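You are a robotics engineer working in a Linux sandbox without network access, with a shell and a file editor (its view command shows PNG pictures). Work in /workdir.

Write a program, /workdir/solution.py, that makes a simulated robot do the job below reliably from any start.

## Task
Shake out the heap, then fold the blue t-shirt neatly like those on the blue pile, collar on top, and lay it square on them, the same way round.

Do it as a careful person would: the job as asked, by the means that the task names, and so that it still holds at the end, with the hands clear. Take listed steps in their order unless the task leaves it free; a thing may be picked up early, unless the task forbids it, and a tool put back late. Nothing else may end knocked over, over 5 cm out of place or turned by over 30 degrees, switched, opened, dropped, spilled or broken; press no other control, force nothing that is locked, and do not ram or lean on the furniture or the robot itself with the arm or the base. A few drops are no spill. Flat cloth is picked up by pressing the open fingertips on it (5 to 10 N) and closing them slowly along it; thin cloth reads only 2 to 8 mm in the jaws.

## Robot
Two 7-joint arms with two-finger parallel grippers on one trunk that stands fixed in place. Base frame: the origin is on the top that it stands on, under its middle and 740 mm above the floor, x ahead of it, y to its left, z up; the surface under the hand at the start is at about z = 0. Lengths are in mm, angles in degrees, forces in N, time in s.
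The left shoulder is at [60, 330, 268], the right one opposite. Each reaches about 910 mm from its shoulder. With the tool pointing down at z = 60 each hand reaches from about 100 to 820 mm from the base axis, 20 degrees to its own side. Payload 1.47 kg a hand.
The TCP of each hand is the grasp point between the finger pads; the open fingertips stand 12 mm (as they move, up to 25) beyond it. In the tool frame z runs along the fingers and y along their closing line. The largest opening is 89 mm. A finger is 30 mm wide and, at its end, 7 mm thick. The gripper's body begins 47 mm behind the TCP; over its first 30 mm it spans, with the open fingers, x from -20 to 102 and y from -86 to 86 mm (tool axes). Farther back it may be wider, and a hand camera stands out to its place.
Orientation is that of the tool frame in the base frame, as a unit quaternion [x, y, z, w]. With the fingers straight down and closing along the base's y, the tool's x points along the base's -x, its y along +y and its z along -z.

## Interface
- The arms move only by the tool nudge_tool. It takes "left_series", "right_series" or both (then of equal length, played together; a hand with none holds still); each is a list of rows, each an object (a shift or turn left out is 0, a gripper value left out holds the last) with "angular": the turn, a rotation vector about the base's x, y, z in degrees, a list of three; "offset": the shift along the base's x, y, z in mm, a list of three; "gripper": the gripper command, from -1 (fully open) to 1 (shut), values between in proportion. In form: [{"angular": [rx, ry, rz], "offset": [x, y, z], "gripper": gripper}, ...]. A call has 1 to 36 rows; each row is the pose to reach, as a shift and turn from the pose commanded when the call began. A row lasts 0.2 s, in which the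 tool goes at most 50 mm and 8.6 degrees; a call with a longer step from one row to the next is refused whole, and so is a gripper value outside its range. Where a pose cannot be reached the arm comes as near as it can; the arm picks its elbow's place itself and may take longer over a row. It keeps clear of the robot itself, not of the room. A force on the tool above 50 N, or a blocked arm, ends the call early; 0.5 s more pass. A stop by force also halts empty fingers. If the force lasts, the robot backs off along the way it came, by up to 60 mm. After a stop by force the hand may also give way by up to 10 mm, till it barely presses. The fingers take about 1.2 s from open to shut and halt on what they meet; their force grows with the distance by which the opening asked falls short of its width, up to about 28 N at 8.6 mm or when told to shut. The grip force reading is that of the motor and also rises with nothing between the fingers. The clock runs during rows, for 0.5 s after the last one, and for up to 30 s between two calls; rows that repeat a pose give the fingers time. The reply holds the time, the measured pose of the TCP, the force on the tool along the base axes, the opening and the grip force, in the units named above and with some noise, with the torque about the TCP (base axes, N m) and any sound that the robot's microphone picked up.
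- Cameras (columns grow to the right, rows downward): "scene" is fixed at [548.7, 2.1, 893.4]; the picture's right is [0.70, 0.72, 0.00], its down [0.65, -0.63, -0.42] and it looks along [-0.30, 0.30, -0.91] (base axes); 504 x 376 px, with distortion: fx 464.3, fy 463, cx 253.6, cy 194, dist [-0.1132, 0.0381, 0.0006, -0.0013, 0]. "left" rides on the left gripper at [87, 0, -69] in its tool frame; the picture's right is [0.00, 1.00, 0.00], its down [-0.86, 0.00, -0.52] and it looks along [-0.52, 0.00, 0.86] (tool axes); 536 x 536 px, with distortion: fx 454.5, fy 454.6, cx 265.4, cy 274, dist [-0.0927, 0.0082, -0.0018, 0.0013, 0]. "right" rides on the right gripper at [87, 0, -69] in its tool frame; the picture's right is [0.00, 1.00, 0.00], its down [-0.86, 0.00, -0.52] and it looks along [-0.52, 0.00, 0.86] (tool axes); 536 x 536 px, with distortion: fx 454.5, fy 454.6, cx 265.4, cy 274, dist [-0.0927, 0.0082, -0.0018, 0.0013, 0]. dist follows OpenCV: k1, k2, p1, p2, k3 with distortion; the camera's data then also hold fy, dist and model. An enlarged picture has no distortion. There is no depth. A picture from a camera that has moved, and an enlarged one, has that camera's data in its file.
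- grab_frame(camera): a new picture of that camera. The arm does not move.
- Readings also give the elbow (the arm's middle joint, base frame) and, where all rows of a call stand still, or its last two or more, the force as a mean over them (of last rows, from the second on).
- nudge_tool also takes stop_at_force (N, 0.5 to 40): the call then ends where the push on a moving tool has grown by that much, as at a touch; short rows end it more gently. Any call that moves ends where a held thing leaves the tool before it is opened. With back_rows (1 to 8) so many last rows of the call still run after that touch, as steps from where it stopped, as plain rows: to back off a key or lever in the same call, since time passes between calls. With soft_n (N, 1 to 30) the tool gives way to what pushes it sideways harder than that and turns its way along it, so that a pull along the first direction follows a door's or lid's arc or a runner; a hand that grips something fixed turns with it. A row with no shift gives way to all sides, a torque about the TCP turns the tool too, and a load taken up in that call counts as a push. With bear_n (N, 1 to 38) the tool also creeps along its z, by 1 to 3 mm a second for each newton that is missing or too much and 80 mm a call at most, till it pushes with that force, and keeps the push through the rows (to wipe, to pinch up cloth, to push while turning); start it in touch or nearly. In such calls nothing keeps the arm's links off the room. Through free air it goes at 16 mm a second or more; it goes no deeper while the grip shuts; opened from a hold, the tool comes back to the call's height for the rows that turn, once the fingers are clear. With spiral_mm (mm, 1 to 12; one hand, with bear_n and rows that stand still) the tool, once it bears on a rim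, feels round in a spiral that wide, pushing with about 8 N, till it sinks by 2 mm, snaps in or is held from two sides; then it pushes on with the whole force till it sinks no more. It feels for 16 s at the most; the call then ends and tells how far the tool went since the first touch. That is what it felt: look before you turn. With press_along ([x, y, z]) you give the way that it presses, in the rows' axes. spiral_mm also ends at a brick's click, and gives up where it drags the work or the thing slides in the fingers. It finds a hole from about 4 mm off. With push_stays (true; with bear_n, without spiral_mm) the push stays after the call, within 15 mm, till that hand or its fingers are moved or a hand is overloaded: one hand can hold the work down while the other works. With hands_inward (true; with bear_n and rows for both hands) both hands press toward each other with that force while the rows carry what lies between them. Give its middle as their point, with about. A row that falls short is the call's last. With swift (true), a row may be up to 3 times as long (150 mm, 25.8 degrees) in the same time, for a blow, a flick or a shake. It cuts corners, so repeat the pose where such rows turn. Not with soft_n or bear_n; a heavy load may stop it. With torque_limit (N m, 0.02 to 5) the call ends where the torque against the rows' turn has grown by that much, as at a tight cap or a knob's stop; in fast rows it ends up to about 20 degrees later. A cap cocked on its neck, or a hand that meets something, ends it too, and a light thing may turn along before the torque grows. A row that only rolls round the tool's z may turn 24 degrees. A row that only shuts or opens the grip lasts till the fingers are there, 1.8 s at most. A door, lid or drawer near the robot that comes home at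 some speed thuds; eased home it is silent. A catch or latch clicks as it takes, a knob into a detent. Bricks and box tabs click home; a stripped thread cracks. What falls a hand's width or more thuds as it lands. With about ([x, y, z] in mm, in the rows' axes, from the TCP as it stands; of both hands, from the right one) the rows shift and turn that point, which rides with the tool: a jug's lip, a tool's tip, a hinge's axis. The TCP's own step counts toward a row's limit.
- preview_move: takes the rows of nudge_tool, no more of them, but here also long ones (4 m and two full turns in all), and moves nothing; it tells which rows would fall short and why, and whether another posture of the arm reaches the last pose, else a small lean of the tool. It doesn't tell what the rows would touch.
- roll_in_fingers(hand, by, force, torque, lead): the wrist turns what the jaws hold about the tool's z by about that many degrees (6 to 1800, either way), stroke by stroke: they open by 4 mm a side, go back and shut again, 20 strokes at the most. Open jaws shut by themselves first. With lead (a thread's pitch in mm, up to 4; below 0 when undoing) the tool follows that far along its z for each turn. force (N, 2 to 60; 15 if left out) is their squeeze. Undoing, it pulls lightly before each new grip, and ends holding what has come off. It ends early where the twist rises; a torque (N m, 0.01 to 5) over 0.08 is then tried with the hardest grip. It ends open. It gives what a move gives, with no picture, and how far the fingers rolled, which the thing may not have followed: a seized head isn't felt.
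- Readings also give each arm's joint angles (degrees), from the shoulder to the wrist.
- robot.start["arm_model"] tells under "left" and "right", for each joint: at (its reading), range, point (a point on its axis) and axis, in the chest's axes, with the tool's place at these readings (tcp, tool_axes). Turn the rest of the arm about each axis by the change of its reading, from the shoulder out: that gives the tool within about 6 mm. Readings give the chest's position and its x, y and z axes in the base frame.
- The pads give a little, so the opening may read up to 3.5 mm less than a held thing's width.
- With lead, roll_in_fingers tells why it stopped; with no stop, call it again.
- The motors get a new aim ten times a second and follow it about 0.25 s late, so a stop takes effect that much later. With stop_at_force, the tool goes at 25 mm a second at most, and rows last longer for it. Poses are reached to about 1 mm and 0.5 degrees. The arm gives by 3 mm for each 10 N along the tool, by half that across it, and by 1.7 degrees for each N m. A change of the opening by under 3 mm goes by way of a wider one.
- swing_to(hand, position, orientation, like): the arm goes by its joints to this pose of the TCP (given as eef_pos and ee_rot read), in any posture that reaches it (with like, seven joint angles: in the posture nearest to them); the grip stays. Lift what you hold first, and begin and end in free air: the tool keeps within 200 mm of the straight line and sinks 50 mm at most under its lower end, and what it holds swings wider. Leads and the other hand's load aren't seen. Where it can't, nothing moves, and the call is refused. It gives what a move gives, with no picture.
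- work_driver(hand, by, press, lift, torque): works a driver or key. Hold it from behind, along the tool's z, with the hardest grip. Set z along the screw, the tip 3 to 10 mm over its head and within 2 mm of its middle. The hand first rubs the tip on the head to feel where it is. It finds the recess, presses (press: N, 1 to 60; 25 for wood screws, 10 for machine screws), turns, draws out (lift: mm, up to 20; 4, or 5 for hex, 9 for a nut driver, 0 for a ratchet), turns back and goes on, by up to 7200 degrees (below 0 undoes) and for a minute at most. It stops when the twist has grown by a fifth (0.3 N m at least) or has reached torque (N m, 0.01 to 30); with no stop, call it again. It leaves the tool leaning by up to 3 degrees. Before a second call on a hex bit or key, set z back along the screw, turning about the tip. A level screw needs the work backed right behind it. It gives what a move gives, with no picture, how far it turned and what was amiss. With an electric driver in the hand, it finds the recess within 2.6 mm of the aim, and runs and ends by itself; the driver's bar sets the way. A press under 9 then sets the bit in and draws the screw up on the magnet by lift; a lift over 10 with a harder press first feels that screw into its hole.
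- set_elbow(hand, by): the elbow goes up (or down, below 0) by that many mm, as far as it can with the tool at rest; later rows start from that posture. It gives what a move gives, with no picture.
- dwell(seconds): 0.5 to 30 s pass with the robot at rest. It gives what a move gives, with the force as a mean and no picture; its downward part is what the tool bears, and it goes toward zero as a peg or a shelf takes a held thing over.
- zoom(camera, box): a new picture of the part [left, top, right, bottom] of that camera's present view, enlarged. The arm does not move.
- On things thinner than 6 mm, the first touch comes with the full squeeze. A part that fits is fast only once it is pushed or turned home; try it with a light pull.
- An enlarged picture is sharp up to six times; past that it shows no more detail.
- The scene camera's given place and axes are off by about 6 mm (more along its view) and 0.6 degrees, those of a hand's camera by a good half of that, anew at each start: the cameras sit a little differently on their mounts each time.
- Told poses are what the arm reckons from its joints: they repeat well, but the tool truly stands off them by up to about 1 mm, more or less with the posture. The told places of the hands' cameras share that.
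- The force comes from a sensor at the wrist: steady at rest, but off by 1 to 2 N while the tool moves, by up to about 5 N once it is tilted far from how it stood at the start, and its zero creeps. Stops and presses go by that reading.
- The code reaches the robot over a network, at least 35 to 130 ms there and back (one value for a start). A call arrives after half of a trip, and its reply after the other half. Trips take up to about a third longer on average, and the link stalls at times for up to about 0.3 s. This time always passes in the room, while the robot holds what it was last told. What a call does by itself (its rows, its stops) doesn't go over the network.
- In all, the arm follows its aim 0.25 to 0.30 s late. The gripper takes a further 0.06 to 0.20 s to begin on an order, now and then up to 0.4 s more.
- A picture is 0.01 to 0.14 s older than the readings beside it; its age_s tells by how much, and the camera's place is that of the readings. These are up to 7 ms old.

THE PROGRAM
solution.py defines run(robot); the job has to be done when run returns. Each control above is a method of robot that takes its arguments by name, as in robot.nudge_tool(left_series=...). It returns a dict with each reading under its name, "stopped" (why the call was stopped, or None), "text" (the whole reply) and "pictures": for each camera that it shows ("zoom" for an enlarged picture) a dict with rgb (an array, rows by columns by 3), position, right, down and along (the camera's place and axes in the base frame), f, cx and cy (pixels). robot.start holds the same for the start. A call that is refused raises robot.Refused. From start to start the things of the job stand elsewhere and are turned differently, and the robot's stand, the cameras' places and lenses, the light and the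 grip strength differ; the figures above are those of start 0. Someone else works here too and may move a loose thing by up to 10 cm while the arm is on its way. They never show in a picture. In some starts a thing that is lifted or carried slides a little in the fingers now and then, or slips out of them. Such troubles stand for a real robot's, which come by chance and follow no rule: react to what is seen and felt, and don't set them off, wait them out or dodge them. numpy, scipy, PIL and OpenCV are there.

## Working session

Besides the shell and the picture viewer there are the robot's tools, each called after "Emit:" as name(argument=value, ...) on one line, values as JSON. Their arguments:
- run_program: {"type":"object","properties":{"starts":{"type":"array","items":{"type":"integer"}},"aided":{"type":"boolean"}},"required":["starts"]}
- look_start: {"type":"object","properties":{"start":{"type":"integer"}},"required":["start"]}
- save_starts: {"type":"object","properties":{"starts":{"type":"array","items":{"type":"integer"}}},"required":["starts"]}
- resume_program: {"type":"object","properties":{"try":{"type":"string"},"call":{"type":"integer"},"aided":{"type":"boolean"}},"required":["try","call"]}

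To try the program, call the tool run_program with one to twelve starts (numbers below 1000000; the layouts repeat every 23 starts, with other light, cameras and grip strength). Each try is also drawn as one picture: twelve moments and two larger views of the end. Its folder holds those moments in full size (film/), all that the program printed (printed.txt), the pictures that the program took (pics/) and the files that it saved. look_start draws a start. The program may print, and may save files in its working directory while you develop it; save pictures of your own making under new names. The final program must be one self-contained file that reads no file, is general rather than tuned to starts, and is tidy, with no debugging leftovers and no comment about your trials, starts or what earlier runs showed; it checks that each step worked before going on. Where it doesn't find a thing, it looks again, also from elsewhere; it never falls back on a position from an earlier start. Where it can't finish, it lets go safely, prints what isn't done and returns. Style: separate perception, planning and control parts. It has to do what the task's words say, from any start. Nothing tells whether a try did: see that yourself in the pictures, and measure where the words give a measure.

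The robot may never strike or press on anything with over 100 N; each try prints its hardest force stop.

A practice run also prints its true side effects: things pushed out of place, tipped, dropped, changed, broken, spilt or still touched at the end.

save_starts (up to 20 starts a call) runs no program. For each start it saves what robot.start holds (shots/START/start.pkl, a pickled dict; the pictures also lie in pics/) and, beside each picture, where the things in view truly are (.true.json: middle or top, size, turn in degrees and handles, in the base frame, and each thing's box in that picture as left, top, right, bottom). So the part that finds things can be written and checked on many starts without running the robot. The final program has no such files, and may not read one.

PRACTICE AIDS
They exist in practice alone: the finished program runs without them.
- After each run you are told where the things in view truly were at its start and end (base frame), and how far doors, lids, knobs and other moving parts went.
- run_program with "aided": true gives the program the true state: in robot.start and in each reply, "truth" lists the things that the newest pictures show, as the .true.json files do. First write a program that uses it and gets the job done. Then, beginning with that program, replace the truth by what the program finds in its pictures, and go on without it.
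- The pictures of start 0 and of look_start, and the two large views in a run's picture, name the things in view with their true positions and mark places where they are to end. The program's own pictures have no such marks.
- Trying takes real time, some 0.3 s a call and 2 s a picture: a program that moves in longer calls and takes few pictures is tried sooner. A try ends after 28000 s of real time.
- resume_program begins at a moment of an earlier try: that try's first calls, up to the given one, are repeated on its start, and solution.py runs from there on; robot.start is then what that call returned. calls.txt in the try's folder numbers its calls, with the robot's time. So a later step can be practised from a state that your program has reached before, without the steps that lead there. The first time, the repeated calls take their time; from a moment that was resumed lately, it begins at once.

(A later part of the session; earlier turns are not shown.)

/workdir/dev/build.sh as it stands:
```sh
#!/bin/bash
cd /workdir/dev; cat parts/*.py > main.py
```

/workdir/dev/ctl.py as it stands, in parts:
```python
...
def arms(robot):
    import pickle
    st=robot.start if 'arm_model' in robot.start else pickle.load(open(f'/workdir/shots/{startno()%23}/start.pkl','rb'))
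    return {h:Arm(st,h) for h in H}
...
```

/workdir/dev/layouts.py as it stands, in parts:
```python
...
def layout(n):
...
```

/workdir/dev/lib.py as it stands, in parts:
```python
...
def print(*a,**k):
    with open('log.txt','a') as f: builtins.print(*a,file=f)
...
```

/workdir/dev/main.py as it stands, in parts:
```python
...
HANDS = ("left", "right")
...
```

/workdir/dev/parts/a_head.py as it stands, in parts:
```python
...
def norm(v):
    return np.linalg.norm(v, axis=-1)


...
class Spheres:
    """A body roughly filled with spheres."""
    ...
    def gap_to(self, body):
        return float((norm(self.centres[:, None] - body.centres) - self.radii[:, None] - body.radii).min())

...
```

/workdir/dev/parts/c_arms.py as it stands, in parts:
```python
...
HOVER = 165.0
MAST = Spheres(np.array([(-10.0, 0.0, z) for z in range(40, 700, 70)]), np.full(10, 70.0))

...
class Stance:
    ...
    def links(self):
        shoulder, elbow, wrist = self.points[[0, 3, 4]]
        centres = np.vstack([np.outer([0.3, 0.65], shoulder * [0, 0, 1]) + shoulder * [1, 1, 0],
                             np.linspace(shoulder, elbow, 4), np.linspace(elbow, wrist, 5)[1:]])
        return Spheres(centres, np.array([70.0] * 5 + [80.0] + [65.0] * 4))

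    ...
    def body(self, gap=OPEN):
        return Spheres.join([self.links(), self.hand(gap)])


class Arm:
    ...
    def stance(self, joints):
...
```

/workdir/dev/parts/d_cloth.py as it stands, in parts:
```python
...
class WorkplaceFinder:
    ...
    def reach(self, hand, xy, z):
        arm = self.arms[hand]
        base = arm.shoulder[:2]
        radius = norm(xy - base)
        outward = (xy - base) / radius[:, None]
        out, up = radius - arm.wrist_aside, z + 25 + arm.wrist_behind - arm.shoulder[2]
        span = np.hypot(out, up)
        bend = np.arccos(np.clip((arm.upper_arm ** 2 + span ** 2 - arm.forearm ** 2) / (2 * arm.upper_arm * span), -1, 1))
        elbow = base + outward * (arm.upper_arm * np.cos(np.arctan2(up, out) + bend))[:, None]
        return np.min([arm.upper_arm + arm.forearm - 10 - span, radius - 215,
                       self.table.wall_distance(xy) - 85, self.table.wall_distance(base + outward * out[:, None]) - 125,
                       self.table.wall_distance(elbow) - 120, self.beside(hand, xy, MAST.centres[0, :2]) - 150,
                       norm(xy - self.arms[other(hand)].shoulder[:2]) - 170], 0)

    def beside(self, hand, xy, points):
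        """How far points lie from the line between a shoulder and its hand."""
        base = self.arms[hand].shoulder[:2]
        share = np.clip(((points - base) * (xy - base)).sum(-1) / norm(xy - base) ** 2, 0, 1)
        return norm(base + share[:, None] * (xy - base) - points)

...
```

View /workdir/view/a.png

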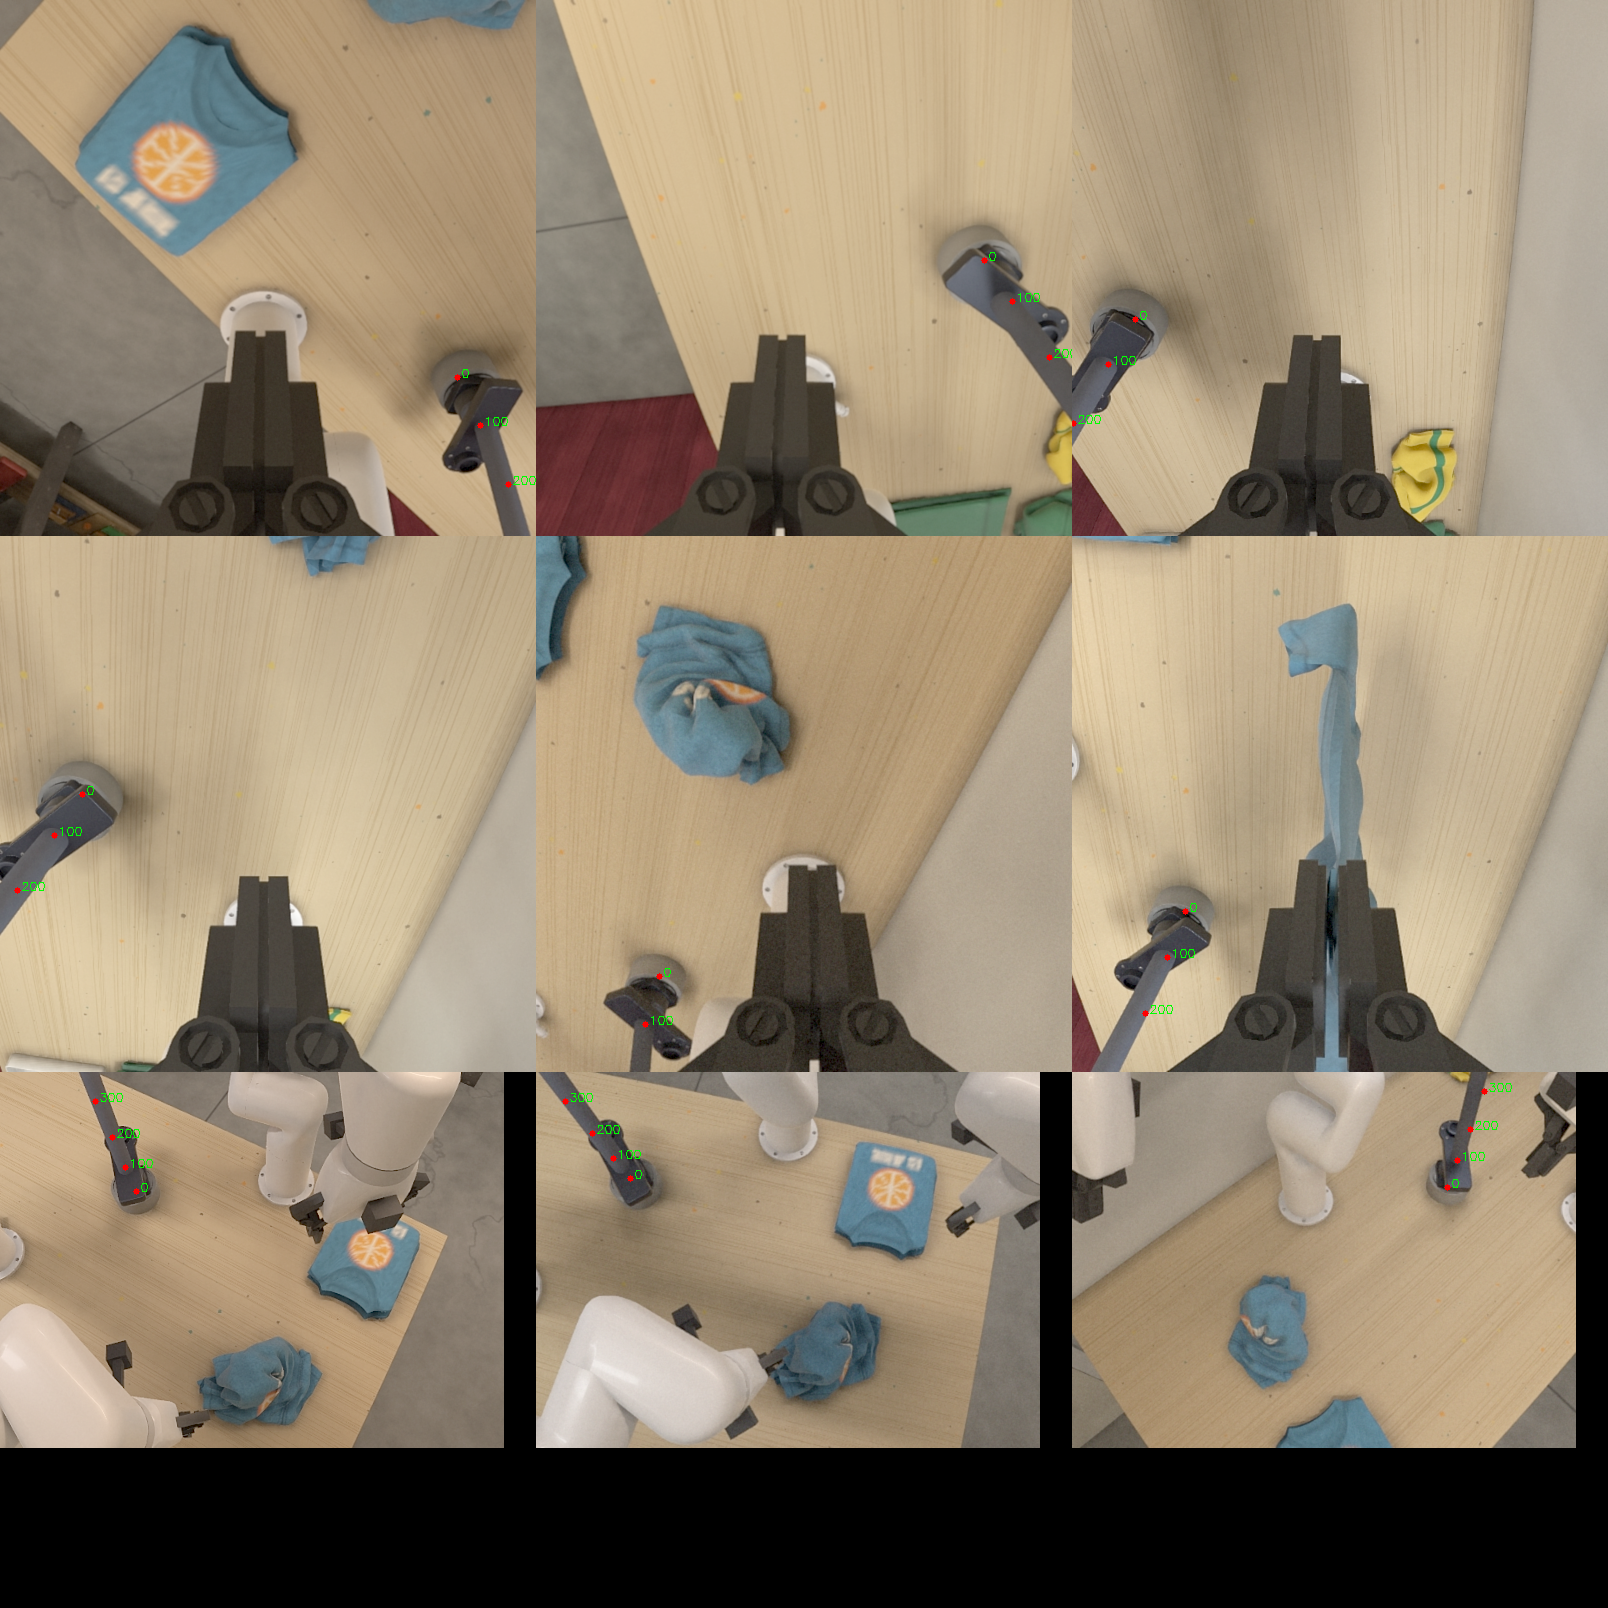

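```bash
cd /workdir; grep -l "robot's body" runs/*/log.txt; for f in $(grep -l "robot's body" runs/*/log.txt); do grep -A2 -B3 "robot's body" $f | cut -c1-170 | head -14; done; grep -h "other arm" -A2 runs/*/log.txt | cut -c1-230 | head -24
```

```text
runs/019_start278/log.txt
runs/019_start324/log.txt
[ 418.6] t=43.4 unfold stop=None []
     l [266, 107, 38, -132, 19, -16, 0] F [0.3, -0.3, 1.6] gap 6.4 J [64, -4, -6, 179, 23, -19, 82]
     r [146, -27, 38, -132, 18, -17, 0] F [-0.2, 0.2, 0.5] gap 3.2 J [52, 5, 32, 146, -30, 48, 61]
[ 442.0] t=45.5 open stop=None ["left hand out of reach, approached as far as the arm can: row 4 (row 4: the arm would meet the robot's body; short by 29.0 mm and 0.0 deg
     l [265, 108, 41, -132, 19, -16, 30] F [-0.1, 0.1, 0.1] gap 29.5 J [64, -6, -4, 179, 26, -18, 80]
     r [136, -19, 68, -132, 19, -17, 30] F [-0.1, 0.2, -0.2] gap 30.0 J [53, 1, 34, 144, -25, 53, 57]
[ 478.2] t=49.1 lay stop=None ['right hand out of reach, approached as far as the arm can: row 16 (row 16: the arm would meet the other arm; short by 11.0 mm and 5.0 degr
     l [310, 326, 38, -135, 19, -16, 0] F [0.3, 0.0, 0.9] gap 6.5 J [35, -31, -84, 180, -66, 7, 63]
     r [146, 152, 45, -134, 15, -13, 0] F [-0.2, -0.2, -0.1] gap 3.6 J [85, 27, 0, 111, -19, 54, 53]
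[ 496.9] t=51.1 open stop=None ["left hand out of reach, approached as far as the arm can: row 4 (row 4: the arm would meet the robot's body; short by 30.0 mm and 0.0 deg
     l [309, 327, 40, -135, 19, -16, 30] F [0.2, -0.1, 0.2] gap 30.1 J [33, -33, -83, 180, -66, 9, 62]
     r [138, 158, 75, -134, 15, -13, 30] F [-0.2, 0.4, -0.3] gap 30.1 J [85, 24, 1, 109, -18, 58, 53]
[ 501.3] t=51.9 view stop=None ["left hand out of reach, approached as far as the arm can: row 1 (row 1: the arm would meet the robot's body; short by 28.0 mm and 0.0 deg
     l [309, 327, 43, -135, 19, -16, 89] F [-0.1, 0.1, 0.4] gap 30.1 J [31, -35, -81, 180, -65, 11, 62]
     r [139, 157, 93, -134, 15, -13, 50] F [-0.5, -0.1, 0.0] gap 30.1 J [85, 22, 1, 109, -18, 61, 52]
[ 478.2] t=49.1 lay stop=None ['right hand out of reach, approached as far as the arm can: row 16 (row 16: the arm would meet the other arm; short by 11.0 mm and 5.0 degrees)']
     l [310, 326, 38, -135, 19, -16, 0] F [0.3, 0.0, 0.9] gap 6.5 J [35, -31, -84, 180, -66, 7, 63]
     r [146, 152, 45, -134, 15, -13, 0] F [-0.2, -0.2, -0.1] gap 3.6 J [85, 27, 0, 111, -19, 54, 53]
--
[ 346.3] t=38.1 near stop=None ['left hand out of reach, approached as far as the arm can: row 9 (row 9: the arm would meet the other arm; short by 20.0 mm and 4.0 degrees)', 'right hand out of reach, approached as far as the arm 
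     l [262, -30, 307, -168, 10, 12, 34] F [0.2, 0.5, -0.5] gap 57.6 J [33, -9, 32, 112, -9, 82, 78]
     r [271, -154, 164, -83, 1, 0, 34] F [-0.3, -0.2, -0.1] gap 40.8 J [79, -44, -37, 158, -29, 62, -32]
--
[   9.8] t=10.4 in stop=stopped in row 16 (right hand): the force on the tool passed its limit at 54 N (the readings are from after the stop) (hand on the other arm); the commanded pose is now the measured one ['left hand out of r
     l [522, 63, 201, -133, -5, -6, 34] F [0.5, 0.9, 0.0] gap 34.3 J [24, 14, 2, 102, 7, 64, 71]
     r [420, -42, 196, -133, 5, 5, 34] F [-0.6, -1.3, -0.1] gap 33.7 J [36, -4, 1, 129, 0, 48, -8]
--
[  15.6] t=18.3 in stop=stopped in row 18 (left hand): the force on the tool passed its limit at 53 N (the readings are from after the stop) (hand on the other arm); the commanded pose is now the measured one ['stopped in row 18 (
     l [504, 44, 200, -133, -13, -15, 34] F [1.8, -0.3, 0.7] gap 34.3 J [20, 16, 5, 101, 19, 69, 64]
     r [434, -28, 196, -134, 13, 13, 34] F [0.1, -0.4, -0.5] gap 33.7 J [36, -6, 1, 136, 4, 31, -11]
--
[  25.4] t=30.3 in stop=stopped in row 15 (right hand): the force on the tool passed its limit at 59 N (the readings are from after the stop) (hand on the other arm); the commanded pose is now the measured one ['stopped in row 15 
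     l [330, 237, 201, -134, -4, -6, 34] F [0.9, 0.1, -0.9] gap 34.3 J [61, -46, -41, 150, -22, 69, 84]
     r [227, 135, 198, -135, 4, 5, 34] F [-0.4, -0.8, 0.1] gap 33.7 J [70, 2, 0, 121, -3, 50, 28]
--
[  32.4] t=39.1 in stop=stopped in row 18 (left hand): the force on the tool passed its limit at 58 N (the readings are from after the stop) (hand on the other arm); the commanded pose is now the measured one ['stopped in row 18 (
     l [314, 220, 202, -134, -12, -15, 34] F [0.5, 0.8, -0.2] gap 34.3 J [7, -30, 1, 149, 19, 72, 47]
     r [243, 152, 199, -135, 13, 14, 34] F [0.1, -0.2, 0.5] gap 33.7 J [68, 0, 2, 128, -13, 34, 36]
--
```

```bash
cd /workdir; python3 - <<'EOF'
p='dev/parts/c_arms.py'; s=open(p).read()
s=s.replace("MAST = Spheres(np.array([(-10.0, 0.0, z) for z in range(40, 700, 70)]), np.full(10, 70.0))","MAST = Spheres(np.array([(-10.0, 0.0, z) for z in range(30, 750, 45)]), np.array([55.0] * 2 + [22.0] * 14))")
open(p,'w').write(s)
p='dev/parts/d_cloth.py'; s=open(p).read()
s=s.replace("self.beside(hand, xy, MAST.centres[0, :2]) - 150,","self.beside(hand, xy, MAST.centres[0, :2]) - 85,\n                       norm(xy - MAST.centres[0, :2]) - 125,")
open(p,'w').write(s)
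EOF
dev/build.sh; cd dev; python3 - <<'EOF'
from layouts import *
st,pl,pile,heap=layout(2)
for l,r,g in [([35,-31,-84,180,-66,7,63],[85,27,0,111,-19,54,53],0),([33,-9,32,112,-9,82,78],[79,-44,-37,158,-29,62,-32],50),([24,14,2,102,7,64,71],[36,-4,1,129,0,48,-8],34),([20,16,5,101,19,69,64],[36,-6,1,136,4,31,-11],34),([61,-46,-41,150,-22,69,84],[70,2,0,121,-3,50,28],34),([7,-30,1,149,19,72,47],[68,0,2,128,-13,34,36],34)]:
    a,b=[pl.arms[h].stance(np.array(q,float)) for h,q in zip(HANDS,(l,r))]
    print(round(a.body(g).gap_to(b.body(g))),'links',round(a.links().gap_to(b.links())),a.tcp.round(),b.tcp.round())
EOF
python3 layouts.py
```

```text
3 links 67 [310. 330.  37.] [154. 160.  51.]
-8 links 128 [267. -29. 308.] [ 273. -150.  165.]
34 links 149 [536.  72. 214.] [429. -52. 195.]
11 links 185 [510.  48. 207.] [446. -34. 196.]
9 links 159 [334. 235. 208.] [237. 135. 202.]
6 links 167 [317. 226. 202.] [254. 153. 201.]
0 1.2 sep 435 pile [535, 651] | [367, 601] -38 m30 | [276, 643] -98 m4 | [325, 560] -45 m7 | [369, 181] -180 m-25
1 1.4 sep 384 pile [588, 630] | [367, 573] -38 m23 | [396, 118] 158 m16 | [325, 560] -45 m14 | [369, 181] -180 m-25
2 1.4 sep 499 pile [633, 612] | [339, 573] -38 m25 | [410, 132] 158 m10 | [325, 560] -45 m14 | [369, 181] -180 m-25
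3 1.3 sep 417 pile [288, -44] | [  94. -385.] 22 m-1 | [ 586. -195.] -158 m13 | [ 283. -237.] 45 m-47 | [521.  89.] -172 m-63
4 1.5 sep 406 pile [666, 628] | [338, 595] -30 m27 | [507, 188] 165 m22 | [325, 560] -45 m14 | [369, 181] -180 m-25
5 2.4 sep 453 pile [466, 855] | [ 139. -309.] 8 m67 | [ 621. -211.] -172 m31 | [ 223. -237.] 45 m14 | [542.  -0.] -180 m-21
6 1.3 sep 343 pile [596, 638] | [381, 587] -38 m23 | [396, 118] 158 m15 | [325, 560] -45 m14 | [369, 181] -180 m-25
7 1.2 sep 438 pile [545, 636] | [381, 587] -38 m22 | [276, 643] -98 m4 | [297, 560] -45 m10 | [369, 181] -180 m-25
8 1.1 sep 380 pile [509, 650] | [353, 587] -38 m29 | [276, 643] -98 m4 | [297, 560] -45 m10 | [369, 181] -180 m-25
9 1.5 sep 332 pile [600, 628] | [367, 573] -38 m23 | [396, 118] 158 m14 | [325, 560] -45 m14 | [369, 181] -180 m-25
10 1.9 sep 331 pile [578, 624] | [367, 573] -38 m23 | [382, 132] 158 m1 | [325, 560] -45 m8 | [369, 181] -180 m-25
11 2.1 sep 488 pile [659, 624] | [338, 595] -30 m26 | [507, 188] 165 m16 | [325, 560] -45 m14 | [369, 181] -180 m-25
12 1.6 sep 425 pile [508, 643] | [353, 587] -38 m29 | [276, 643] -98 m4 | [311, 546] -45 m9 | [369, 181] -180 m-25
13 1.6 sep 464 pile [598, 660] | [381, 587] -38 m23 | [396, 118] 158 m16 | [325, 560] -45 m14 | [369, 181] -180 m-25
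14 1.3 sep 501 pile [582, 644] | [381, 587] -38 m23 | [382, 132] 158 m1 | [325, 560] -45 m14 | [369, 181] -180 m-25
15 1.5 sep 391 pile [528, 632] | [367, 573] -38 m23 | [276, 643] -98 m4 | [311, 546] -45 m8 | [369, 181] -180 m-25
16 1.6 sep 504 pile [581, 641] | [381, 587] -38 m23 | [396, 118] 158 m8 | [325, 560] -45 m14 | [369, 181] -180 m-25
17 1.9 sep 466 pile [781, 628] | [381, 638] -30 m48 | [588, 232] 172 m27 | [325, 560] -45 m14 | [369, 181] -180 m-25
18 1.2 sep 416 pile [528, 644] | [353, 587] -38 m29 | [276, 643] -98 m4 | [297, 560] -45 m10 | [369, 181] -180 m-25
19 1.7 sep 462 pile [763, 624] | [381, 638] -30 m48 | [588, 232] 172 m27 | [325, 560] -45 m14 | [369, 181] -180 m-25
20 1.2 sep 496 pile [518, 631] | [367, 573] -38 m23 | [276, 643] -98 m4 | [283, 546] -45 m11 | [369, 181] -180 m-25
21 1.3 sep 450 pile [569, 631] | [367, 573] -38 m23 | [382, 132] 158 m1 | [325, 560] -45 m9 | [369, 181] -180 m-25
22 1.5 sep 427 pile [634, 650] | [381, 587] -38 m23 | [410, 132] 158 m10 | [325, 560] -45 m14 | [369, 181] -180 m-25
```

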